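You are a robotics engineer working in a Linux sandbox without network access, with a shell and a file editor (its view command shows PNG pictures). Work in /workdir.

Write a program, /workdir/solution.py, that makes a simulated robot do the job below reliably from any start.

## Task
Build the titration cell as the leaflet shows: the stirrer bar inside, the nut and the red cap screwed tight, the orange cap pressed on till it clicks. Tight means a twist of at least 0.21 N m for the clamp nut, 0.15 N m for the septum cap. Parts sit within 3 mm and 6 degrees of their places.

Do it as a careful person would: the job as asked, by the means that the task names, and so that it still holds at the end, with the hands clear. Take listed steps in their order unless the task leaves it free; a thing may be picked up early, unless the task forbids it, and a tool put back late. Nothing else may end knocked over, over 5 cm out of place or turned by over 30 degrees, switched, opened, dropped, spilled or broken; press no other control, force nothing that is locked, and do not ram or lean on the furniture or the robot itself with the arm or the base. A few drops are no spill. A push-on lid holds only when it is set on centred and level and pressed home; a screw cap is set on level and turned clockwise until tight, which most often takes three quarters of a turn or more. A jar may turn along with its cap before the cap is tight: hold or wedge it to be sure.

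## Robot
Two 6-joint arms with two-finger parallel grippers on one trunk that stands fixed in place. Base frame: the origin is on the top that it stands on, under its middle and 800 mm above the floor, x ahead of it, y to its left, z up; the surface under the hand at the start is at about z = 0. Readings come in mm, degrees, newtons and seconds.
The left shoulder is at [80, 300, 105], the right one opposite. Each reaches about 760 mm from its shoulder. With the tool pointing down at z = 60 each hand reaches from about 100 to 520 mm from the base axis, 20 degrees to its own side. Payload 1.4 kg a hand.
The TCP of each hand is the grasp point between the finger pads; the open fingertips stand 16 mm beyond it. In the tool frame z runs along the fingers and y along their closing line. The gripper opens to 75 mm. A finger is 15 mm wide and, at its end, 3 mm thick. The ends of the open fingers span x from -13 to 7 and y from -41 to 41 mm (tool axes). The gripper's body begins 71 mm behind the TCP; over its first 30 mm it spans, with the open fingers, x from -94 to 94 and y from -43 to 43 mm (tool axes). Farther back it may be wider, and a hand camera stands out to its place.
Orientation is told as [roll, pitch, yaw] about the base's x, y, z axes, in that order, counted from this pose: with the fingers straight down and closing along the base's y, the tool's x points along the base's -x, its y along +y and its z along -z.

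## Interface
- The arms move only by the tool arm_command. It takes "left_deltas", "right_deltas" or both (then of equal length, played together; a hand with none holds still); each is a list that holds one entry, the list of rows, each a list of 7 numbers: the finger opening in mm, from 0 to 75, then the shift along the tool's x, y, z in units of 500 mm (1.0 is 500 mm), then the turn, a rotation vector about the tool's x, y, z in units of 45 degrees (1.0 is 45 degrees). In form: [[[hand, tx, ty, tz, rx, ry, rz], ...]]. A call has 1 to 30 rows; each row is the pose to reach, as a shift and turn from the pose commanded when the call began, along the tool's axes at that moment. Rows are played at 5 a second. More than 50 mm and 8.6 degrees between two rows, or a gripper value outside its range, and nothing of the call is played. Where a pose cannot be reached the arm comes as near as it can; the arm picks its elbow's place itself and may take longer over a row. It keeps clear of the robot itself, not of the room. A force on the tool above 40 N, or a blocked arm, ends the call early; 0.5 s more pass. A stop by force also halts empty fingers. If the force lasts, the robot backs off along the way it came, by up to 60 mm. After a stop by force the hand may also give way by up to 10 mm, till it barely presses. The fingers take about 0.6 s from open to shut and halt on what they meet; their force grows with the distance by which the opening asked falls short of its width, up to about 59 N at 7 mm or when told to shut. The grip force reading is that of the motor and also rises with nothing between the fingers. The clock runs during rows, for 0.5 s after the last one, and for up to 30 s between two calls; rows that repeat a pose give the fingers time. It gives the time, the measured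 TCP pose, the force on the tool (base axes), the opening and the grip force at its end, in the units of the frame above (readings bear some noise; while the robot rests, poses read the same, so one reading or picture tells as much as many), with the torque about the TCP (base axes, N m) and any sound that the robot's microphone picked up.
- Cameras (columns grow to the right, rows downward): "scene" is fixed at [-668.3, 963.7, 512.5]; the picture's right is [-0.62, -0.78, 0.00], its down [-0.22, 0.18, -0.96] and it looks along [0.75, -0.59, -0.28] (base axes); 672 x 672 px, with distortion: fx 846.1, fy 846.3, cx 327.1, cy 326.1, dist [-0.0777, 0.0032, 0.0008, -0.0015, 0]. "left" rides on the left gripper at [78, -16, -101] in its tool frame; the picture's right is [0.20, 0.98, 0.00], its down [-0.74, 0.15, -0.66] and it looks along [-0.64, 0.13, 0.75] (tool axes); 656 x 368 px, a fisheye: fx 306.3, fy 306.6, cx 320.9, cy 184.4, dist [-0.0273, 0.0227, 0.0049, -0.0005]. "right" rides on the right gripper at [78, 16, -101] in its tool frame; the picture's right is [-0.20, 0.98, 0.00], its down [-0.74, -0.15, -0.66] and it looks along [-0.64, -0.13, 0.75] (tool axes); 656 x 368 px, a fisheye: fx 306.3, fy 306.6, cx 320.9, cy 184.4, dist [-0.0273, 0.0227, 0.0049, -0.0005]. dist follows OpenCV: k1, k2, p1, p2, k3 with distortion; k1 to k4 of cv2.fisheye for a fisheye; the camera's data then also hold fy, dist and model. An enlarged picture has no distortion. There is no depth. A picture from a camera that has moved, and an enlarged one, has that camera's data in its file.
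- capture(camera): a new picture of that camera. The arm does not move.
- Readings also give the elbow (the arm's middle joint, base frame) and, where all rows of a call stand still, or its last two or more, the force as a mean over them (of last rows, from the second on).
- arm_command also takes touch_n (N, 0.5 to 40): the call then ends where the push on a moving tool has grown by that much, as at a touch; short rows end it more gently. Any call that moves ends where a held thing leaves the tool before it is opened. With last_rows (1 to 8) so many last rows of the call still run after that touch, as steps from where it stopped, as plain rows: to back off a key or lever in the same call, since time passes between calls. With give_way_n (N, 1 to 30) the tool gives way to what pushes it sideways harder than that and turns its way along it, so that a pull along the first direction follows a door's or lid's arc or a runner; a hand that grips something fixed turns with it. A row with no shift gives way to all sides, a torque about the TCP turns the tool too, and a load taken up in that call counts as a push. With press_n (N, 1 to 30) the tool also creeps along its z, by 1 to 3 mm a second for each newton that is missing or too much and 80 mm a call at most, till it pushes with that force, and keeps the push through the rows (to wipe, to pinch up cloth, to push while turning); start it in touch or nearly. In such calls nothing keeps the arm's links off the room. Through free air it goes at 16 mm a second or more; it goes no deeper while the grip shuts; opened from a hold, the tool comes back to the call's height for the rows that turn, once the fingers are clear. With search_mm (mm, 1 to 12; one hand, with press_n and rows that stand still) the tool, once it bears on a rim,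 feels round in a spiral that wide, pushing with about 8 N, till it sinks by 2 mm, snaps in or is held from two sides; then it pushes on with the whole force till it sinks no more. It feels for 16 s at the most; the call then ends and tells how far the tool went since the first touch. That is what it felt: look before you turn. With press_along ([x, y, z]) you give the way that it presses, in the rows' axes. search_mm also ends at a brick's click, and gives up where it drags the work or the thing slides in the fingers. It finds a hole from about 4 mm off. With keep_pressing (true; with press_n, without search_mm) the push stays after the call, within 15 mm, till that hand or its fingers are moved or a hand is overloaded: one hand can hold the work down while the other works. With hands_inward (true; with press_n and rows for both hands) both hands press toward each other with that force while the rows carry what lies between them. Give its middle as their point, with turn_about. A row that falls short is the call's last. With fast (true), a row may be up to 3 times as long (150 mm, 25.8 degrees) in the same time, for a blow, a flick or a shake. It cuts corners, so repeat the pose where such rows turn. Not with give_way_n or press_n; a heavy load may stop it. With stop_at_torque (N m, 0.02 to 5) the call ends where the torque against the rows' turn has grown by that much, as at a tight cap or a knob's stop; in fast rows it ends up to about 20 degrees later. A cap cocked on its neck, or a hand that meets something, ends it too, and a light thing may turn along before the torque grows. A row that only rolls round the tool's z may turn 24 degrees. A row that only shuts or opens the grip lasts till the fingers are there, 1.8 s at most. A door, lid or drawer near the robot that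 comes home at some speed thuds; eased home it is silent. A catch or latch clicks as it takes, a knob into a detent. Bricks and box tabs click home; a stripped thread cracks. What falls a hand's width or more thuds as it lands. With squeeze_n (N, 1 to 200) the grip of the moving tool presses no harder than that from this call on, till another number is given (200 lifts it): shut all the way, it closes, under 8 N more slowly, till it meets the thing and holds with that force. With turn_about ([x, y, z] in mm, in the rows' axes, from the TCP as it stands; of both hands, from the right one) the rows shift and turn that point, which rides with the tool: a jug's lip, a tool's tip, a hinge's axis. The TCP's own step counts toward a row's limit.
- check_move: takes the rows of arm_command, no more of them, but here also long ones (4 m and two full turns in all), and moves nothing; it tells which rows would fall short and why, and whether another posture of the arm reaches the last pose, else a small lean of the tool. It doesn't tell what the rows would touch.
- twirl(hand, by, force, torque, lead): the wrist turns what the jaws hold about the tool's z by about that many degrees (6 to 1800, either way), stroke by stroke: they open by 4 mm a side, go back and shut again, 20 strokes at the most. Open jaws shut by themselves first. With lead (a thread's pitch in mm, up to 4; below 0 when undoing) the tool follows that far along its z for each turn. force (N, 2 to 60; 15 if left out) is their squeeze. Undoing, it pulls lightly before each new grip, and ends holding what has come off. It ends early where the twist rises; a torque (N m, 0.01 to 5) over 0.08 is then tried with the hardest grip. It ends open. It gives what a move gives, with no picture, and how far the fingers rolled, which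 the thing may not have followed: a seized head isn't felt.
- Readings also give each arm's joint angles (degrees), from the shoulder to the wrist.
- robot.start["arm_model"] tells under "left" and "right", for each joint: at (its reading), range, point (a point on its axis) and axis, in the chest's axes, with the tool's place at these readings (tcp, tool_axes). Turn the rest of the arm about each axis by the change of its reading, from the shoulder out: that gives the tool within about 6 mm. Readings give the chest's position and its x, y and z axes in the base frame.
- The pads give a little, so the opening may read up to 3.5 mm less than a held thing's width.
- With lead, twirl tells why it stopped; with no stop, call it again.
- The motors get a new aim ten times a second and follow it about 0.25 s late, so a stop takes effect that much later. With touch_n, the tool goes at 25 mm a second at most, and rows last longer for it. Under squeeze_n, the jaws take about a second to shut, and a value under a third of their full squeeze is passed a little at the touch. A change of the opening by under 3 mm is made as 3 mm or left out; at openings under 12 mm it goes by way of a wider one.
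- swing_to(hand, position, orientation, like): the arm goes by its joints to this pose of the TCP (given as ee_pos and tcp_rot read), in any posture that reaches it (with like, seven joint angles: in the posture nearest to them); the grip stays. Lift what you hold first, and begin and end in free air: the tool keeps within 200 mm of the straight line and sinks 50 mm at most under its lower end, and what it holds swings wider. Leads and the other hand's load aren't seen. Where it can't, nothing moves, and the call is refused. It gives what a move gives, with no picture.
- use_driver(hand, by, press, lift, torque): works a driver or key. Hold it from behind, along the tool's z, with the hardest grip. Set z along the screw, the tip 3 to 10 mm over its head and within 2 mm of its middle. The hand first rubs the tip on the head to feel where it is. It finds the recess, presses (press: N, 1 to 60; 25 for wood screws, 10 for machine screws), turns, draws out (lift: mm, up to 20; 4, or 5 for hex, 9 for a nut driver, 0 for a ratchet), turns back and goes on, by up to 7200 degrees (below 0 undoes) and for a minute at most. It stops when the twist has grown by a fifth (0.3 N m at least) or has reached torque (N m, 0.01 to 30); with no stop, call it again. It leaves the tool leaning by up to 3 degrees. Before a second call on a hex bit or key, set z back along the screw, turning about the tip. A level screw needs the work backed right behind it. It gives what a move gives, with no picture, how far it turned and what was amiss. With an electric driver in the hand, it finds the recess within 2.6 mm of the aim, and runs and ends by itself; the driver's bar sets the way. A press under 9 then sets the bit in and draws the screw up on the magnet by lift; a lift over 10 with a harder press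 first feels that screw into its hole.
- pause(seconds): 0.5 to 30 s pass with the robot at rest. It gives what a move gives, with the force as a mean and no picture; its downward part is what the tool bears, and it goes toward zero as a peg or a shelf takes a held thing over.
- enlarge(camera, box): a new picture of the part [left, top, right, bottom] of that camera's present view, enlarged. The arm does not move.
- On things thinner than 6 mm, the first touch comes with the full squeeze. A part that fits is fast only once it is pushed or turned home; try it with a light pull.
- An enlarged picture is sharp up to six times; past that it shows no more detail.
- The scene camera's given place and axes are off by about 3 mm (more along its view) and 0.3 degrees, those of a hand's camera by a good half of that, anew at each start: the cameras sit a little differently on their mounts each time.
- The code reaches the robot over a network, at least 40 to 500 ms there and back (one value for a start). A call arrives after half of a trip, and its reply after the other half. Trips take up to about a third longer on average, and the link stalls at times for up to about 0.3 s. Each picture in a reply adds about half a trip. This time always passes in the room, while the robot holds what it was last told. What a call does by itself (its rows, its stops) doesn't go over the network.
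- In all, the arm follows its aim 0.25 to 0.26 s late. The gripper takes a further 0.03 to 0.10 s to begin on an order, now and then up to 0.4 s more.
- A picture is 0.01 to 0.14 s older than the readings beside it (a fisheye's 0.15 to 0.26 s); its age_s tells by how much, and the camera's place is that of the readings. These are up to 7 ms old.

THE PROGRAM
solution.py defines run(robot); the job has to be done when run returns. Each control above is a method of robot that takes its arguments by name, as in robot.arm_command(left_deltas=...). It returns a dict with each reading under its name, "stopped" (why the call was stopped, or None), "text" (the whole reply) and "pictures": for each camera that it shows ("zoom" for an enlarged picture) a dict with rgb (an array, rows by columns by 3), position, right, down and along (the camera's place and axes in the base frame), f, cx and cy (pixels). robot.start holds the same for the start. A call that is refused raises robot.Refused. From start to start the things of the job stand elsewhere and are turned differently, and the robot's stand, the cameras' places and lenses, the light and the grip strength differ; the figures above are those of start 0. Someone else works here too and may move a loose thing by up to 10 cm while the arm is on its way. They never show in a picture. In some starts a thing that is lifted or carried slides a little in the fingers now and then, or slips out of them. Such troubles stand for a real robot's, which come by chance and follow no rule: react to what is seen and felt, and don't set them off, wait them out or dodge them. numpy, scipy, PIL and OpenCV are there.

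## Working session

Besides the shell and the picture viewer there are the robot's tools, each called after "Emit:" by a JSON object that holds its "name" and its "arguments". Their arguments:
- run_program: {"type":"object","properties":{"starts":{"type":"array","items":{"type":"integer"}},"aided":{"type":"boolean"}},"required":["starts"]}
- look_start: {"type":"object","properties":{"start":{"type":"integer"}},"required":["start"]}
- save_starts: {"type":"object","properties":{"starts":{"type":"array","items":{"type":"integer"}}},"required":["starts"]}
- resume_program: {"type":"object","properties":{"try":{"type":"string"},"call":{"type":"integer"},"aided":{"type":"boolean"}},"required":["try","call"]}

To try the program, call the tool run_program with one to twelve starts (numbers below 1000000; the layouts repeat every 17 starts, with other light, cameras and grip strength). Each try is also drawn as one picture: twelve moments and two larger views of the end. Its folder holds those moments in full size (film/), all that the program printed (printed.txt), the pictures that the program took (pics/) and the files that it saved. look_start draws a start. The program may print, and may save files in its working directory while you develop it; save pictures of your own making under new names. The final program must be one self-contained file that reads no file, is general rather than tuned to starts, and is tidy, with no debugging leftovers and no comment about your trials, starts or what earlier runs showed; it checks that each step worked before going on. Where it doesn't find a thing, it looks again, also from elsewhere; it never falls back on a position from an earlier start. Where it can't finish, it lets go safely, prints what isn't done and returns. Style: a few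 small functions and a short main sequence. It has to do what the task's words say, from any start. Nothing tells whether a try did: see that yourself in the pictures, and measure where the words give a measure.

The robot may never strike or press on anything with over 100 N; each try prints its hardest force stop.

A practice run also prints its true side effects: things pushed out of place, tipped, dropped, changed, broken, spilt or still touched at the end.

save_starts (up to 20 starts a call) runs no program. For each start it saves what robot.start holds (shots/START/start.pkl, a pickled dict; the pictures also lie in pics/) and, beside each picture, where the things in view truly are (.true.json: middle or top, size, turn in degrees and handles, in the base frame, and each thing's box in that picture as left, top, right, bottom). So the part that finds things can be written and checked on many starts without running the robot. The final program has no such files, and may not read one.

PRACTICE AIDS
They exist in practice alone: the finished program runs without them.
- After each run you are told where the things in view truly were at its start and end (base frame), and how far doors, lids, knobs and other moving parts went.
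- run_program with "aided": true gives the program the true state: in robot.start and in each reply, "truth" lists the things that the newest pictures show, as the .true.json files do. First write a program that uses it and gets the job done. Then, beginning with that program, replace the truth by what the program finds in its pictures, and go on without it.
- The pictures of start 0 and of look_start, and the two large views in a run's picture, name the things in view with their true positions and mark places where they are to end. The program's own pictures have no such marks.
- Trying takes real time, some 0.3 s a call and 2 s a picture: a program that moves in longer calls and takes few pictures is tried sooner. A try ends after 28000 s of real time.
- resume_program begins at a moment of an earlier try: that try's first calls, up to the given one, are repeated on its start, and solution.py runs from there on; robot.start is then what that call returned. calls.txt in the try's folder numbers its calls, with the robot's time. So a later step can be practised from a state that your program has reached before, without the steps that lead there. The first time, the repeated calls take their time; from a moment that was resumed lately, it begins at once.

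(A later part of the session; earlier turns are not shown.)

```bash
cd /workdir && cat src/10_geometry.py src/20_solids.py src/30_parts.py
```

```text
"""Builds the titration cell of the leaflet with two arms and their hand cameras.

Every part is a solid of known shape.  Its pose is measured by fitting the edges of that shape
to camera pictures, and the arms are steered by what the cameras see.  Units: mm, degrees, N.
"""
import itertools

import cv2
import numpy as np
from scipy.spatial import ConvexHull, cKDTree
from scipy.spatial.transform import Rotation

# ---------------------------------------------------------------- poses (4 x 4 matrices)

UP = np.array([0.0, 0.0, 1.0])
STAR = np.vstack([np.eye(3), -np.eye(3)])
FINGERS_DOWN = np.diag([-1.0, 1.0, -1.0])
inv, norm = np.linalg.inv, np.linalg.norm


def unit(v):
    return np.asarray(v, float) / (norm(v, axis=-1, keepdims=True) + 1e-12)


def rot(vector):
    """The rotation matrix of a rotation vector in degrees."""
    return cv2.Rodrigues(np.radians(np.array(vector, float)))[0]


def rotvec(R):
    return np.degrees(Rotation.from_matrix(R[:3, :3]).as_rotvec())


def pose(place=(0, 0, 0), R=np.eye(3)):
    T = np.eye(4)
    T[:3, :3], T[:3, 3] = R, place
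    return T


def spin(degrees):
    return pose(R=rot([0, 0, degrees]))


def carry(T, points):
    """The points as placed by one pose, or by each pose of a stack."""
    if T.ndim > 2:
        return points @ T[:, :3, :3].swapaxes(1, 2) + T[:, None, :3, 3]
    return np.asarray(points, float) @ T[:3, :3].T + T[:3, 3]


def shifted(T, by):
    return pose(by) @ T


def nudged(T, step):
    """T shifted by step[:3] and turned about its own origin by step[3:], in outer axes."""
    return pose(T[:3, 3] + step[:3], rot(step[3:]) @ T[:3, :3])


def gap(A, B):
    """The step that nudges A into B."""
    return np.r_[B[:3, 3] - A[:3, 3], rotvec(B[:3, :3] @ A[:3, :3].T)]


def lever(offset):
    """Turns a step about one point into the same step about a point that much farther on."""
    M = np.eye(6)
    M[:3, 3:] = np.radians(np.cross(offset, np.eye(3)))
    return M


def swing(a, b):
    """The smallest rotation vector that turns direction a into direction b."""
    axis = np.cross(a, b)
    return unit(axis) * np.degrees(np.arctan2(norm(axis), np.dot(a, b)))


def angle(a, b):
    return np.degrees(np.arctan2(norm(np.cross(a, b)), np.dot(a, b)))


def heading(v):
    return np.degrees(np.arctan2(v[1], v[0]))


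def wrap(degrees):
    return (degrees + 180) % 360 - 180


def circle(n):
    a = np.arange(n) * 2 * np.pi / n
    return np.c_[np.cos(a), np.sin(a), np.zeros(n)]


# ---------------------------------------------------------------- solids

class Lathe:
    """A solid turned about an upright axis; its (radius, height) profile runs up the outside."""

    def __init__(self, profile, at=(0, 0), clear=False, smooth=()):
        self.profile, self.at, self.clear = np.array(profile, float), np.r_[at, 0.0], clear
        run = unit(np.diff(self.profile, axis=0))
        self.outward = np.c_[run[:, 1], -run[:, 0]]
        self.corners = [i for i, (r, _) in enumerate(self.profile) if r > 0 and i not in smooth]
        self.rough = self.skin(max(2, self.profile[:, 0].max() / 4))

    def edges(self, eye, step):
        """Points, tangents and outward directions of the rims and outlines seen from the eye."""
        found = []
        for i in self.corners:
            r, z = self.profile[i]
            ring = circle(max(10, int(2 * np.pi * r / step)))
            out = unit(self.outward[max(i - 1, 0):i + 1].sum(0))
            found.append((ring * r + UP * z + self.at, np.cross(UP, ring), ring * out[0] + UP * out[1]))
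        e = eye - self.at
        for (r0, z0), (r1, z1) in zip(self.profile, self.profile[1:]):
            if z1 - z0 < max(1.5, 0.7 * step):
                continue
            cosine = (r0 + (r1 - r0) * (e[2] - z0) / (z1 - z0)) / (np.hypot(e[0], e[1]) + 1e-9)
            n = max(1, int((z1 - z0) / step))
            for side in (-1, 1) if abs(cosine) < 1 else ():
                a = np.arctan2(e[1], e[0]) + side * np.arccos(cosine)
                out = np.array([np.cos(a), np.sin(a), 0])
                along = out * (r1 - r0) + UP * (z1 - z0)
                points = self.at + out * r0 + UP * z0 + np.outer((np.arange(n) + 0.5) / n, along)
                found.append((points, np.tile(unit(along), (n, 1)), np.tile(out, (n, 1))))
        return found

    def skin(self, step):
        rings = [ends for a, b in zip(self.profile, self.profile[1:])
                 for ends in np.linspace(a, b, int(norm(b - a) / step) + 2)]
        return np.vstack([circle(int(2 * np.pi * r / step) + 3) * r + UP * z for r, z in rings]) + self.at

    def hides(self, eye, points):
        if self.clear:
            return np.zeros(len(points), bool)
        e, d = eye - self.at, (points - eye)[:, None]
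        (r0, z0), (r1, z1) = self.profile[:-1].T, self.profile[1:].T
        rise = np.where(abs(z1 - z0) < 1e-3, 1e-3, z1 - z0)
        ra, rb = r0 + (r1 - r0) * (e[2] - z0) / rise, (r1 - r0) * d[..., 2] / rise
        a = d[..., 0] ** 2 + d[..., 1] ** 2 - rb ** 2 + 1e-12
        b = e[0] * d[..., 0] + e[1] * d[..., 1] - ra * rb
        square = b ** 2 - a * (e[0] ** 2 + e[1] ** 2 - ra ** 2)
        hit = np.zeros(len(points), bool)
        for side in (-1, 1):
            t = (-b + side * np.sqrt(abs(square))) / a
            share = (e[2] + t * d[..., 2] - z0) / rise
            hit |= ((square > 0) & (t > 0) & (t < 1) & (share >= 0) & (share <= 1)).any(1)
        return hit


class Block:
    """The convex hull of some points."""

    clear = False

    def __init__(self, points):
        hull = ConvexHull(points)
        self.planes = np.unique(hull.equations.round(4), axis=0)
        self.facets = hull.points[hull.simplices]
        normals, seams = hull.equations[:, :3], []
        for i, k in np.argwhere(hull.neighbors > np.arange(len(normals))[:, None]):
            a, b = np.delete(self.facets[i], k, axis=0)
            n, m, count = normals[i], normals[hull.neighbors[i, k]], int(norm(b - a) + 0.5)
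            if n @ m < 0.9999:
                seams += [(a + (b - a) * (j + 0.5) / count, unit(b - a), n, m) for j in range(count)]
        self.seams, self.rough = np.array(seams).swapaxes(0, 1), skin([self], 15)

    def edges(self, eye, step):
        points, along, n, m = self.seams[:, ::max(1, int(step))]
        facing = np.sign([((eye - points) * n).sum(1), ((eye - points) * m).sum(1)]).sum(0)
        seen = (facing == 0) | ((facing > 0) & ((n * m).sum(1) < 0.6))
        return [(points[seen], along[seen], unit(n + m)[seen])]

    def skin(self, step):
        found = []
        for a, b, c in self.facets:
            n = int(max(norm(b - a), norm(c - b), norm(a - c)) / step) + 1
            i, j = np.triu_indices(n + 1)
            found.append(a + np.outer(j - i, b - a) / n + np.outer(i, c - a) / n)
        return np.vstack(found)

    def hides(self, eye, points):
        start = self.planes[:, :3] @ eye + self.planes[:, 3] + 0.15
        slope = (points - eye) @ self.planes[:, :3].T + 1e-9
        t = -start / slope
        enter, leave = np.where(slope < 0, t, 0).max(1), np.where(slope > 0, t, 1).min(1)
        return np.maximum(enter, 0) < np.minimum(leave, 1)


def box(low, high, rounding=0):
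    inner = np.array(list(itertools.product(*zip(np.add(low, rounding), np.subtract(high, rounding)))))
    bulge = unit([d for d in itertools.product(range(3), repeat=3) if any(d)]) * rounding
    return Block(np.vstack([c + bulge * np.sign(c - inner.mean(0)) for c in inner]))


def skin(solids, step):
    """Points on the surface of some solids, about a step apart."""
    points = np.vstack([solid.skin(step) for solid in solids])
    return points[np.unique(np.floor(points / (0.8 * step)), axis=0, return_index=True)[1]]


def corners(points):
    return points[ConvexHull(points).vertices]


def hidden(eye, points, bodies):
    """Which points the bodies, given as (solids, pose), hide from the eye."""
    mask = np.zeros(len(points), bool)
    for solids, T in bodies:
        back = inv(T)
        e, p = carry(back, eye), carry(back, points)
        for solid in solids:
            mask[~mask] = solid.hides(e, p[~mask])
    return mask



# ---------------------------------------------------------------- the parts and the hands

class Part:
    """A thing on the bench.  Its origin is under its foot, with z along its axis.

    mark: the colour by which it is spotted, and between which heights its last solid has it.
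    grip: its width where it is held, and the point of that axis to which the fingertips reach down.
    seat: the part that takes it, its place there, and how far it slides in.
    push: the most force that it may need to go in.
    thread: how high it rests before it is screwed down, and the twist (N m) to tighten it to.
    foot: how high it stands in its holder.
    """

    def __init__(self, solids, mark, grip=None, seat=None, push=0, thread=None, round=True, foot=0):
        self.solids, self.push, self.round, self.foot = solids, push, round, foot
        self.width, self.tips = grip or (None, None)
        self.host, self.seat, self.travel = seat or (None, None, None)
        self.rest, self.twist = thread or (0, None)
        coarse = skin(solids, 8)
        self.size, self.middle = norm(np.ptp(coarse, axis=0)) / 2, (coarse.min(0) + coarse.max(0)) / 2
        step = 2 if self.size < 200 else 8
        self.cloud, self.hull, paint = skin(solids, step), corners(coarse), skin(solids[-1:], step)
        self.colour, low, high = mark
        self.paint = corners(paint[(paint[:, 2] >= low) & (paint[:, 2] <= high)])
        self.mark = (self.paint.min(0) + self.paint.max(0)) / 2
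        self.mark_radius = np.sqrt(np.sort(np.ptp(self.paint, axis=0))[1:].prod()) / 2


def port(at, top, outer, bore):
    """A socket on the lid: a tube with a broken outer edge and a funnel into its bore."""
    return Lathe([(outer, 20.4), (outer, top - 0.5), (outer - 0.5, top), (bore + 1.2, top),
                  (bore, top - 1.2), (bore, top - 12)], at, smooth=[5])


def rim(radius, height, at):
    return Lathe([(radius, height + 0.1), (radius, height)], at, smooth=[1])


def lid_solids():
    ear = circle(32) * 15 + [0, 66, 0]
    plate = [circle(64) * 48.7 + UP * 6.3, circle(64) * 49 + UP * 20.4, ear + UP * 6.3, ear + UP * 20.4]
    return [Block(np.vstack(plate)), Lathe([(0, 0), (49, 0), (49, 15)], smooth=[2]), rim(4.35, 20.4, (0, 66)),
            port((0, 0), 38.4, 15, 10.3), port((0, -31), 46.4, 8, 4.1),
            port((22, 20), 32.4, 9.4, 6.2), port((-22, 20), 32.4, 9.4, 6.2)]


def stand_solids():
    return [Lathe([(42.25, 65), (42.25, 112), (38.75, 112)], clear=True, smooth=[0]),
            Lathe([(8, 41), (8, 112), (4, 112), (4, 133), (3, 134), (0, 134)], (0, 66)),
            Lathe([(46, 41), (46, 49), (0, 49)]), box((-70, -68.3, 0), (70, 87.7, 41), 4.3)]


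def leaflet_solids():
    sheet = [(x, y + d, z) for x in (-210, 210) for y, z in ((-96, 0), (90, 265)) for d in (0, 2)]
    return [box((-210, -90, 0), (210, 96, 1)), Block(sheet)]


def turned(*profile):
    return Lathe([(0, profile[0][1]), *profile, (0, profile[-1][1])])


def glass(*profile):
    return Lathe(profile, clear=True)


PARTS = {
    "stand": Part(stand_solids(), ("white", 0, 41), round=False),
    "electrode holder": Part([box((-78.5, -22, 0), (78.5, 22, 50), 2)], ("pale blue", 0, 50), round=False),
    "stopper holder": Part([box((-68.5, -22, 0), (68.5, 22, 21), 2)], ("pale blue", 0, 21), round=False),
    "leaflet": Part(leaflet_solids(), ("white", 0, 265), round=False),
    "stirrer bar": Part([turned((2, 0), (4, 2), (4, 28), (2, 30))], ("grey", 10, 30),
                        grip=(8, (0, 0, 17)), seat=("stand", (0, 0, 64), 48)),
    "lid": Part(lid_solids(), ("blue", 20, 33),
                grip=(16, (0, -31, 29)), seat=("stand", (0, 0, 105.7), 22), push=10, round=False),
    "clamp nut": Part([turned((9, 0), (9, 5.2), (14, 5.2), (14, 16.6), (13.6, 17), (4.45, 17))], ("brass", 5, 17),
                      grip=(28, (0, 0, 5)), seat=("lid", (0, 66, 20.4), 8), push=5, thread=(7.4, 0.4)),
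    "septum": Part([turned((3.2, 0), (4, 0.7), (4, 6.1), (7.5, 6.1), (7.5, 15.2), (6.7, 16))], ("grey", 6, 16),
                   grip=(15, (0, 0, 8)), seat=("lid", (0, -31, 40.3), 6), push=20),
    "red cap": Part([turned((12.5, 0), (12.45, 20.5), (12, 21), (3.45, 21))], ("red", 0, 21),
                    grip=(25, (0, 0, 7)), seat=("lid", (0, -31, 39.3), 17), push=5, thread=(4.1, 0.31)),
    "yellow stopper": Part([turned((5.2, 0), (6, 0.8), (6, 14.1), (9, 14.1), (9, 30.5), (7.5, 32))], ("yellow", 14, 32),
                           grip=(18, (0, 0, 20)), seat=("lid", (22, 20, 18.4), 14), push=20),
    "blue electrode": Part([glass((6, 0), (6, 76.5)),
                            turned((8.5, 76.5), (8.5, 107), (6.5, 109), (4.5, 109), (4.5, 118))], ("blue", 76, 109),
                           grip=(17, (0, 0, 92)), seat=("lid", (-22, 20, -44.1), 76.5), push=20, foot=6),
    "green electrode": Part([glass((9, 0), (10, 1.2), (10, 72)),
                             turned((13, 72), (13, 98), (7.5, 98), (5.5, 96.8))], ("green", 72, 98),
                            grip=(26, (0, 0, 86)), seat=("lid", (0, 0, -33.6), 72), push=20),
    "drying tube": Part([glass((5, 0), (5, 13), (9.5, 13), (9.5, 63)),
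                         turned((7.65, 15.7), (7.65, 50.4))], ("tan", 15, 51),
                        grip=(19, (0, 0, 42)), seat=("green electrode", (0, 0, 85), 13), push=15, foot=37),
    "orange cap": Part([turned((12.5, 0), (12.5, 14), (10.5, 16))], ("orange", 0, 16),
                       grip=(25, (0, 0, 4)), seat=("drying tube", (0, 0, 55), 8), push=35),
}
STEPS = [name for name in PARTS if PARTS[name].host]
BAR, CAP = "stirrer bar", "orange cap"


def finger(sign):
    def hull(*sections):
        return Block([(x, sign * y, z) for z, back, thick in sections for x in (back, 7) for y in (0, thick)])
    return [hull((15.5, -4, 3), (-13, -35, 7), (-28, -55, 13)), hull((-28, -55, 13), (-40, -90, 18), (-70, -95, 25))]


SIDES = {"left": 1, "right": -1}
FINGERS = {sign: finger(sign) for sign in (-1, 1)}
PALMS = {side: [box((-94, -43, -80), (7, 43, -55)), Lathe([(30, -170), (30, -80)], (-44, 0)),
                box((76, -18 * sign - 12, -124), (100, -18 * sign + 12, -103))] for side, sign in SIDES.items()}
PAD, PAD_END = np.array([-1.0, 0, 8]), np.array([1.0, 0, 12])
MOUNTS = [([Lathe([(48, 0), (48, 45), (28, 45), (28, 120)])], pose()),
          ([Lathe([(20, 0), (20, 600)])], pose(UP * 100, rot([0, -19, 0])))] + [
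    ([Lathe([(48, 0), (48, 150), (0, 150)]), box((-38, -102, -1), (38, 102, 2))], pose((60, 300 * sign, 0)))
    for sign in SIDES.values()]
FIXTURES = np.vstack([carry(T, skin(solids, 6)) for solids, T in MOUNTS])
```

```bash
cd /workdir && cat src/40_vision.py src/50_kinematics.py src/55_world.py
```

```text
# ---------------------------------------------------------------- pictures and edge fitting

class View:
    """One picture with its camera, and the bodies that may stand in the way."""

    def __init__(self, picture, camera=None):
        axes = np.c_[picture["right"], picture["down"], picture["along"]]
        self.T = pose(picture["position"], Rotation.from_matrix(axes).as_matrix())
        self.lens, self.rgb, self.camera, self.screens = picture, picture["rgb"], camera, []
        self.size = np.array(self.rgb.shape[1::-1])
        self.smooth = cv2.GaussianBlur(self.rgb.astype(np.float32), (0, 0), 0.9)
        sample = self.smooth[::3, ::3]
        self.cast = np.median((sample + 4) / (sample.mean(2, keepdims=True) + 4), axis=(0, 1))
        self.grain = max(2.5, 2.5 * np.percentile(norm(self.smooth[::3, 2::3] - self.smooth[::3, :-2:3], axis=2), 40))

    @property
    def eye(self):
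        return self.T[:3, 3]

    def project(self, points):
        p = (np.asarray(points) - self.eye) @ self.T[:3, :3]
        xy, k = p[..., :2] / np.maximum(p[..., 2:], 1e-3), self.lens.get("dist")
        if self.lens.get("model") == "fisheye":
            t = np.arctan2(norm(p[..., :2], axis=-1, keepdims=True), p[..., 2:])
            xy = unit(p[..., :2]) * t * np.polyval([*k[3::-1], 1], np.minimum(t, 1.5) ** 2)
        elif k is not None:
            x, y, r2 = xy[..., 0], xy[..., 1], np.minimum((xy ** 2).sum(-1), 2.5)
            scale = 1 + k[0] * r2 + k[1] * r2 ** 2 + k[4] * r2 ** 3
            xy = np.stack([x * scale + 2 * k[2] * x * y + k[3] * (r2 + 2 * x * x),
                           y * scale + 2 * k[3] * x * y + k[2] * (r2 + 2 * y * y)], -1)
        f = self.lens["f"]
        return xy * [f, self.lens.get("fy", f)] + [self.lens["cx"] - 0.5, self.lens["cy"] - 0.5]

    def slopes(self, points):
        """Pixels per mm for shifts of the points along x, y and z, as (n, 3, 2)."""
        return (self.project(points[:, None] + 0.1 * np.eye(3)) - self.project(points)[:, None]) * 10

    def scale(self, point):
        """Pixels per mm across the line of sight at a point."""
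        return np.sqrt(np.linalg.svd(self.slopes(np.array([point]))[0])[1].prod()) + 1e-6

    def inside(self, uv, margin=3):
        return ((uv > margin) & (uv < self.size - margin)).all(-1)

    def shown(self, points):
        """The share of some points that lie in the picture with nothing in front of them."""
        return np.mean(self.inside(self.project(points)) & ~hidden(self.eye, points, self.screens))

    def outline(self, solids, T, step):
        """The edges of a body that show in this picture: points, pixels, normals in the picture."""
        eye = carry(inv(T), self.eye)
        points, along, out = (np.vstack(x) for x in zip(*(e for s in solids for e in s.edges(eye, step))))
        probes, points = carry(T, points + 0.2 * out), carry(T, points)
        uv = self.project(points)
        keep = self.inside(uv)
        keep[keep] = ~hidden(self.eye, probes[keep], [(solids, T)] + self.screens)
        tangent = unit(self.project(points[keep] + 0.1 * along[keep] @ T[:3, :3].T) - uv[keep])
        return points[keep], uv[keep], tangent[:, ::-1] * [1, -1]

    def crossings(self, uv, normals, reach):
        """Where edges of the picture cross each normal, and how clear they are (0 to 1)."""
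        s = np.arange(-reach - 2, reach + 3)
        sideways = normals[:, ::-1] * [1, -1]
        line = uv[:, None] + normals[:, None] * s[:, None]
        profile = sum(cv2.remap(self.smooth, (line + sideways[:, None] * k).astype(np.float32), None,
                                cv2.INTER_LINEAR, borderMode=cv2.BORDER_REPLICATE)
                      for k in (-3, -1.5, 0, 1.5, 3)) / 5
        g = norm(profile[:, 2:] - profile[:, :-2], axis=2)
        before, here, after = g[:, :-2], g[:, 1:-1], g[:, 2:]
        peak = (here > before) & (here >= after)
        offsets = s[2:-2] + np.where(peak, 0.5 * (after - before) / (2 * here - before - after + 1e-9), 0)
        grain = self.grain * np.sqrt((profile[:, 2:-2].mean(2) + 30) / 110)
        return offsets, peak * here ** 3 / (here ** 3 + grain ** 3)


def edge_equations(view, solids, T, blur):
    """Normal equations for the nudge that lays a body's edges on the picture's."""
    scale = view.scale(T[:3, 3])
    points, uv, normals = view.outline(solids, T, max(1.0, 4 / scale))
    if len(points) < 6:
        return np.zeros((6, 6)), np.zeros(6), 0, 0
    sigma = max(blur * scale, 0.9)
    offsets, clear = view.crossings(uv, normals, int(3 * sigma) + 1)
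    pull = clear * np.exp(-0.5 * (offsets / sigma) ** 2)
    total = pull.sum(1)
    miss, weight = (pull * offsets).sum(1) / (total + 1e-9), total / (total + 0.25)
    along = np.einsum("nij,nj->ni", view.slopes(points), normals)
    J = np.c_[along, np.radians(np.cross(points - T[:3, 3], along))]
    weight = weight / (2 * sigma) ** 2
    return J.T @ (J * weight[:, None]), J.T @ (weight * miss), pull.max(1).sum(), len(points)


def fit(view, solids, T, expected, doubt, coarse):
    """Refine a pose against a prior.  Returns it, its information, the share and number of edges."""
    prior = inv(doubt)
    for blur in np.geomspace(coarse, 0.15, 14):
        H, b, found, count = edge_equations(view, solids, T, blur)
        T = nudged(T, np.linalg.solve(H + prior, b + prior @ gap(T, expected)))
    return T, H, found / max(count, 1), count


def edge_maps(view, shrink, bins=8):
    """How clearly an edge of each direction passes near each pixel of the shrunken picture."""
    small = cv2.resize(np.sqrt(view.smooth + 8) * 16, None, fx=shrink, fy=shrink, interpolation=cv2.INTER_AREA)
    gx, gy = cv2.Sobel(small, -1, 1, 0, scale=0.25), cv2.Sobel(small, -1, 0, 1, scale=0.25)
    xx, xy, yy = (gx * gx).sum(2), (gx * gy).sum(2), (gy * gy).sum(2)
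    power, direction = np.hypot(xx - yy, 2 * xy), np.arctan2(2 * xy, xx - yy)
    clear = power / (power + (2.5 * np.sqrt(np.median(power)) + 6) ** 2)
    maps = [clear * np.exp(4 * (np.cos(direction - 2 * np.pi * k / bins) - 1)) for k in range(bins)]
    maps = [cv2.GaussianBlur(m.astype(np.float32), (0, 0), 0.9) for m in maps]
    return [m - 0.6 * cv2.blur(m, (11, 11)) for m in maps]


def seek(view, solids, guesses, reach, cell, count=3):
    """Slide each guess across the line of sight by up to `reach`; the poses that match best."""
    scale = view.scale(guesses[0][:3, 3])
    shrink = min(1.0, 1 / (cell * scale))
    n = int(reach * scale * shrink) + 1
    maps = [np.pad(m, n) for m in edge_maps(view, shrink)]
    found = []
    for T in guesses:
        points, uv, normals = view.outline(solids, T, 2 / (scale * shrink))
        if len(points) < 10:
            continue
        bins = np.round(np.arctan2(normals[:, 1], normals[:, 0]) * len(maps) / np.pi).astype(int) % len(maps)
        cells = np.unique(np.c_[((uv + 0.5) * shrink).astype(int), bins], axis=0)
        score = sum(maps[k][v:v + 2 * n + 1, u:u + 2 * n + 1] for u, v, k in cells
                    if v + 2 * n < maps[0].shape[0] and u + 2 * n < maps[0].shape[1]) / (len(cells) + 10)
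        for v, u in np.argwhere(score == cv2.dilate(score, np.ones((5, 5)))):
            found.append((score[v, u], T, points.mean(0), np.array([u - n, v - n]) / shrink))
    found.sort(key=lambda f: -f[0])
    return [shifted(T, np.linalg.pinv(view.slopes(centre[None])[0].T) @ pixels)
            for _, T, centre, pixels in found[:count]]


# ---------------------------------------------------------------- arm kinematics

STIFFNESS = np.array([80, 80, 80, 10, 10, 10])  # N m per radian


def tool_pose(reply, side):
    R = Rotation.from_euler("xyz", reply[side + "_tcp_rot"], degrees=True).as_matrix()
    return pose(reply[side + "_ee_pos"], R @ FINGERS_DOWN)


def leaning(place, bearing, lean):
    """A tool pose with a level closing line whose fingers point down and by `lean` to `bearing`."""
    return pose(place, rot([0, 0, bearing]) @ rot([0, -lean, 0]) @ FINGERS_DOWN)


class Linkage:
    """One arm: a turret, three parallel pitch joints, a side swing and a roll."""

    def __init__(self, start, side):
        model, used = start["arm_model"][side], [0, 1, 3, 4, 5, 6]
        self.at, self.range = np.array(model["at"])[used], np.array(model["range"])[used]
        self.points = np.array(model["point"])[used] + start["chest position"]
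        self.axes = unit(np.array(model["axis"])[used])
        tool = Rotation.from_matrix(np.transpose(model["tool_axes"])).as_matrix()
        self.tool = pose(np.add(model["tcp"], start["chest position"]), tool)
        self.wrist = self.points[5] + self.axes[5] * ((self.points[4] - self.points[5]) @ self.axes[5])
        self.crank = carry(inv(self.tool), self.wrist)
        self.base, self.shoulder = self.points[0], self.points[1]
        self.lengths = norm(np.diff(np.vstack([self.points[1:4], self.wrist]), axis=0), axis=1)
        self.tubes = [turned((32, 0), (32, length)) for length in self.lengths]
        self.signs = np.sign([self.axes[0][2], 1, 1, 1, self.axes[4] @ unit(self.wrist - self.base),
                              -self.axes[5] @ tool[:, 2]])
        self.zero = self.at - self.signs * self._angles(self.tool[None])[0][0]

    def _angles(self, T):
        x, z = T[:, :3, 0], T[:, :3, 2]
        wrist = T[:, :3, :3] @ self.crank + T[:, :3, 3]
        out = unit((wrist - self.base) * [1, 1, 0])
        side = np.cross(UP, out)
        down = unit(z - side * (z * side).sum(1, keepdims=True))
        knuckle = wrist - down * self.lengths[2]
        shoulder = self.base * [1, 1, 0] + UP * self.shoulder[2] + out * norm((self.shoulder - self.base)[:2])
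        ahead, high = ((knuckle - shoulder) * out).sum(1), (knuckle - shoulder)[:, 2]
        span, (a, b) = np.hypot(ahead, high), self.lengths[:2]
        upper = np.arctan2(ahead, high) - np.arccos(np.clip((a * a + span ** 2 - b * b) / (2 * a * span), -1, 1))
        bend = np.arccos(np.clip((span ** 2 - a * a - b * b) / (2 * a * b), -1, 1))
        pitch = np.pi - np.arctan2((down * out).sum(1), -down[:, 2])
        back = np.cross(side, down)
        roll = np.arctan2((np.cross(back, x) * -z).sum(1), (back * x).sum(1))
        q = np.c_[np.arctan2(out[:, 1], out[:, 0]), upper, bend, pitch - upper - bend,
                  np.arcsin((z * side).sum(1)), roll]
        elbow = shoulder + a * (out * np.sin(upper)[:, None] + UP * np.cos(upper)[:, None])
        return np.degrees(q), np.stack([shoulder, elbow, knuckle, wrist], 1)

    def solve(self, T, offsets=0):
        """For a stack of tool poses: joint angles, the least room to a joint's end, the arm's bends."""
        q, bends = self._angles(np.reshape(T, (-1, 4, 4)))
        room = q[:, 2] - 22
        q = self.zero + self.signs * q - offsets
        return q, np.minimum(room, np.minimum(q - self.range[:, 0], self.range[:, 1] - q).min(1)), bends

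    def forward(self, q):
        """The tool pose at these joint angles, with a point on each joint's axis and that axis."""
        T, points, axes = np.eye(4), [], []
        for point, axis, turn in zip(self.points, self.axes, q - self.at):
            points.append(carry(T, point))
            axes.append(T[:3, :3] @ axis)
            T = T @ pose(point, rot(axis * turn)) @ pose(-point)
        return T @ self.tool, np.array(points), np.array(axes)

    def bodies(self, T):
        """The arm's links, as (solids, pose), with the tool at a pose."""
        bends = self.solve(T)[2][0]
        return [([tube], pose(a, rot(swing(UP, b - a)))) for tube, a, b in zip(self.tubes, bends, bends[1:])]

    def raised(self, turret, roll):
        """The joint angles that hold the hand high and near, turned outward and rolled as given."""
        sign = np.sign(self.base[1])
        return self.zero + self.signs * [sign * turret, -20, 82, 89, 0, sign * roll]

    def give(self, T, point):
        """The joint angles at a pose, and how far the soft joints give per newton of push down at a point."""
        q = self.solve(T)[0][0]
        _, points, axes = self.forward(q)
        return q, np.degrees(np.cross(axes, (point - points) / 1000) @ -UP / STIFFNESS)

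    def most_push(self, T, point):
        """How hard a hand at a pose can push down before a joint's command is at its end."""
        q, give = self.give(T, point)
        return (np.where(give > 0, self.range[:, 1] - 1 - q, q - self.range[:, 0] - 1) / (abs(give) + 1e-6)).min()

    def straining(self, T, point, force):
        """The pose to command so that a hand, held up at pose T, pushes straight down at a point."""
        q, give = self.give(T, point)
        return self.forward(q + give * force)[0] @ inv(self.forward(q)[0]) @ T


# ---------------------------------------------------------------- what is where

FLAWS = np.r_[1.5, 2, 2, 3, 2, 2, [0.7] * 4, 2, 2, 3]  # joint offsets, sag, shift of the base
DRIFT = np.r_[[1.0] * 3, [0.3] * 3]                    # what else changes from posture to posture
SEEN, FOUND, CLEAR = 0.35, 0.45, 0.55                  # shares of a thing's edges that fit a picture


def spread(mm, degrees):
    return np.diag(np.square(np.r_[np.broadcast_to(mm, 3), np.broadcast_to(degrees, 3)]))


class World:
    """A Kalman filter over the arms' flaws, the cameras' mounts and the poses of the things.

    Each thing and camera is kept relative to its parent: the bench (None), a hand or a thing.
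    """

    def __init__(self, start):
        self.links = {side: Linkage(start, side) for side in SIDES}
        self.flaws = {side: np.zeros(len(FLAWS) + 6) for side in SIDES}
        self.read = {side: tool_pose(start, side) for side in SIDES}
        self.opening = {side: start[side + "_opening"] for side in SIDES}
        self.parent, self.local, self.slot, size = {}, {}, {}, 0
        for name in [*SIDES, *(side + " camera" for side in SIDES), *PARTS]:
            self.slot[name] = slice(size, size + (len(FLAWS) + 6 if name in SIDES else 6))
            size = self.slot[name].stop
        self.P = np.zeros((size, size))
        for side, sign in SIDES.items():
            self.P[self.slot[side], self.slot[side]] = np.diag(np.r_[FLAWS, DRIFT] ** 2)
            mount = inv(self.read[side]) @ View(start["pictures"][side]).T
            self.put(side + " camera", pose((77.7, -16.1 * sign, -101), mount[:3, :3]), spread(1, 0.25), side)

    @property
    def things(self):
        return [name for name in PARTS if self.knows(name)]

    def knows(self, name):
        return name is None or name in SIDES or name in self.local and self.knows(self.parent[name])

    def put(self, name, local, doubt, parent=None):
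        slot = self.slot[name]
        self.parent[name], self.local[name] = parent, local
        self.P[slot], self.P[:, slot] = 0, 0
        self.P[slot, slot] = doubt

    def forget(self, name):
        self.local.pop(name, None)

    def loosen(self, name, doubt):
        self.P[self.slot[name], self.slot[name]] += doubt

    def true_tool(self, side, read):
        """Where a hand truly is at a reading, and how that depends on the arm's flaws."""
        link, flaws = self.links[side], self.flaws[side]
        q = link.solve(read)[0][0]
        plain, points, axes = link.forward(q)
        load = np.cross(UP, carry(plain, [-30, 0, -100]) - points)
        bend = np.c_[np.eye(6), np.diag((load * axes).sum(1) / 300)[:, 1:5]]
        T, points, axes = link.forward(q + bend @ flaws[:10])
        T = nudged(shifted(T @ inv(plain) @ read, flaws[10:13]), flaws[13:])
        joints = np.c_[np.radians(np.cross(axes, T[:3, 3] - points)), axes].T
        return T, np.c_[joints @ bend, np.eye(6)[:, :3], np.eye(6)]

    def reading_for(self, side, T):
        read = T
        for _ in range(4):
            read = read @ inv(self.true_tool(side, read)[0]) @ T
        return read

    def locate(self, name):
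        """A pose, and how errors of the state nudge it."""
        J = np.zeros((6, len(self.P)))
        if name is None:
            return np.eye(4), J
        if name in SIDES:
            T, J[:, self.slot[name]] = self.true_tool(name, self.read[name])
            return T, J
        base, J = self.locate(self.parent[name])
        T = base @ self.local[name]
        J = lever(T[:3, 3] - base[:3, 3]) @ J
        J[:, self.slot[name]] += np.kron(np.eye(2), base[:3, :3])
        return T, J

    def __getitem__(self, name):
        return self.locate(name)[0]

    def against(self, name, other):
        """A pose, and how errors of the state nudge it as seen from another."""
        (T, J), (base, K) = self.locate(name), self.locate(other)
        return T, J - lever(T[:3, 3] - base[:3, 3]) @ K

    def hand_over(self, name, parent):
        """From now on the thing moves with another parent."""
        (T, J), base, F = self.against(name, parent), self[parent], np.eye(len(self.P))
        F[self.slot[name]] = np.kron(np.eye(2), base[:3, :3].T) @ J
        self.parent[name], self.local[name], self.P = parent, inv(base) @ T, F @ self.P @ F.T

    def moved(self, side, read, opening):
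        step = gap(self.read[side], read)
        kept = np.exp(-norm(step[:3]) / 300 - norm(step[3:]) / 60)
        drift = slice(self.slot[side].stop - 6, self.slot[side].stop)
        self.flaws[side][-6:] *= kept
        self.P[drift] *= kept
        self.P[:, drift] *= kept
        self.P[drift, drift] += np.diag(DRIFT ** 2) * (1 - kept ** 2)
        self.read[side], self.opening[side] = read, opening

    def learn(self, J, doubt, step, H):
        """Take in a fit that moved a pose by `step`, from a prior `doubt`, with information H."""
        gain = self.P @ J.T
        change = gain @ np.linalg.solve(doubt, step)
        self.P = self.P - gain @ np.linalg.solve(np.eye(6) + H @ doubt, H) @ gain.T
        self.P = (self.P + self.P.T) / 2
        for side in SIDES:
            self.flaws[side] += change[self.slot[side]]
        for name in self.local:
            self.local[name] = nudged(self.local[name], change[self.slot[name]])

    def constrain(self, name, rows, misses, tolerances):
        """Take in that a thing's own pose has to change by `misses` along the given rows."""
        J, rows = np.eye(len(self.P))[self.slot[name]], rows / np.array(tolerances)[:, None]
        doubt, H = J @ self.P @ J.T, rows.T @ rows
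        self.learn(J, doubt, np.linalg.solve(inv(doubt) + H, rows.T @ np.divide(misses, tolerances)), H)

    def arm_bodies(self, side, T):
        fingers = [(FINGERS[sign], T @ pose([0, sign * self.opening[side] / 2, 0])) for sign in FINGERS]
        return [(PALMS[side][:2], T)] + fingers + self.links[side].bodies(T)

    def both_arms(self):
        return [body for side in SIDES for body in self.arm_bodies(side, self[side])]

    def screens(self, eye, target, radius, without=None):
        """The bodies near the line from the eye to a ball around a target."""
        found, ray = [], target - eye
        for name in self.things:
            T = self[name]
            middle = carry(T, PARTS[name].middle)
            share = np.clip((middle - eye) @ ray / (ray @ ray), 0, 1)
            if name != without and norm(eye + share * ray - middle) < PARTS[name].size + share * radius + 5:
                found.append((PARTS[name].solids, T))
        return found

    def reach(self, name, camera):
        """How far across a camera's line of sight a thing may be from where it is expected."""
        T, J = self.against(name, camera)
        middle = carry(T, PARTS[name].middle)
        ray = unit(middle - self[camera][:3, 3])
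        across = (np.eye(3) - np.outer(ray, ray)) @ lever(middle - T[:3, 3])[:3] @ J
        return min(3 * np.sqrt(np.linalg.eigvalsh(across @ self.P @ across.T)[-1]), 80)

    def shows(self, view, name):
        """Set a view up for a thing; returns the share of it that should be in plain sight."""
        part, T = PARTS[name], self[name]
        view.T = self[view.camera]
        view.screens = self.screens(view.eye, carry(T, part.middle), part.size, name) + self.both_arms()
        return view.shown(carry(T, part.cloud[::len(part.cloud) // 100]))

    def match(self, view, name, blur=None):
        """Fit a thing to a picture.  Returns how well it fits (0 to 1), and what `learn` takes."""
        self.shows(view, name)
        part, (T, J) = PARTS[name], self.against(name, view.camera)
        middle = carry(T, part.middle)
        ray, doubt, reach = middle - view.eye, J @ self.P @ J.T, self.reach(name, view.camera)
        bias = spread(0.1 + part.size / 600, 0.1 + 6 / part.size)
        bias[:3, :3] += np.outer(ray, ray) * (0.005 + 0.15 / part.size) ** 2
        doubt = doubt + lever(T[:3, 3] - middle) @ bias @ lever(T[:3, 3] - middle).T
        cell = 0.3 + min(part.size / 40, reach / 8)
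        starts = [T] if blur or reach < 2.5 else [T] + seek(view, part.solids, [T], reach + 2, cell)
        best = (0, None)
        for start in starts:
            fitted, H, share, count = fit(view, part.solids, start, T, doubt, blur or max(1.3, 1.5 * cell))
            step = gap(T, fitted)
            share *= count / (count + 10) / (1 + (step @ np.linalg.solve(doubt, step) / 50) ** 2)
            if share > best[0]:
                best = (share, (J, doubt, step, H))
        return best

    def measure(self, view, name, least=SEEN):
        """Learn from a picture of a thing, if it shows.  Where it fits badly, the filter may be too sure."""
        (share, lesson), sure = self.match(view, name), self.P.copy()
        if share < CLEAR and (self.parent[name] in SIDES or self.shows(view, name) > 0.6):
            self.unsettle(name)
            second = self.match(view, name)
            if second[0] > max(share + 0.08, FOUND):
                share, lesson = second
            else:
                self.P = sure
        if share > least:
            self.learn(*lesson)
        return share > least

    def unsettle(self, name):
        """Allow for a thing and both hands being some millimetres from where they are thought to be."""
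        self.loosen(name, spread(3, 2.5) if self.parent[name] in SIDES or PARTS[name].round else spread(1.5, 0.7))
        for side in SIDES:
            drift = slice(self.slot[side].stop - 6, self.slot[side].stop)
            self.P[drift, drift] += np.diag(2 * DRIFT) ** 2
```

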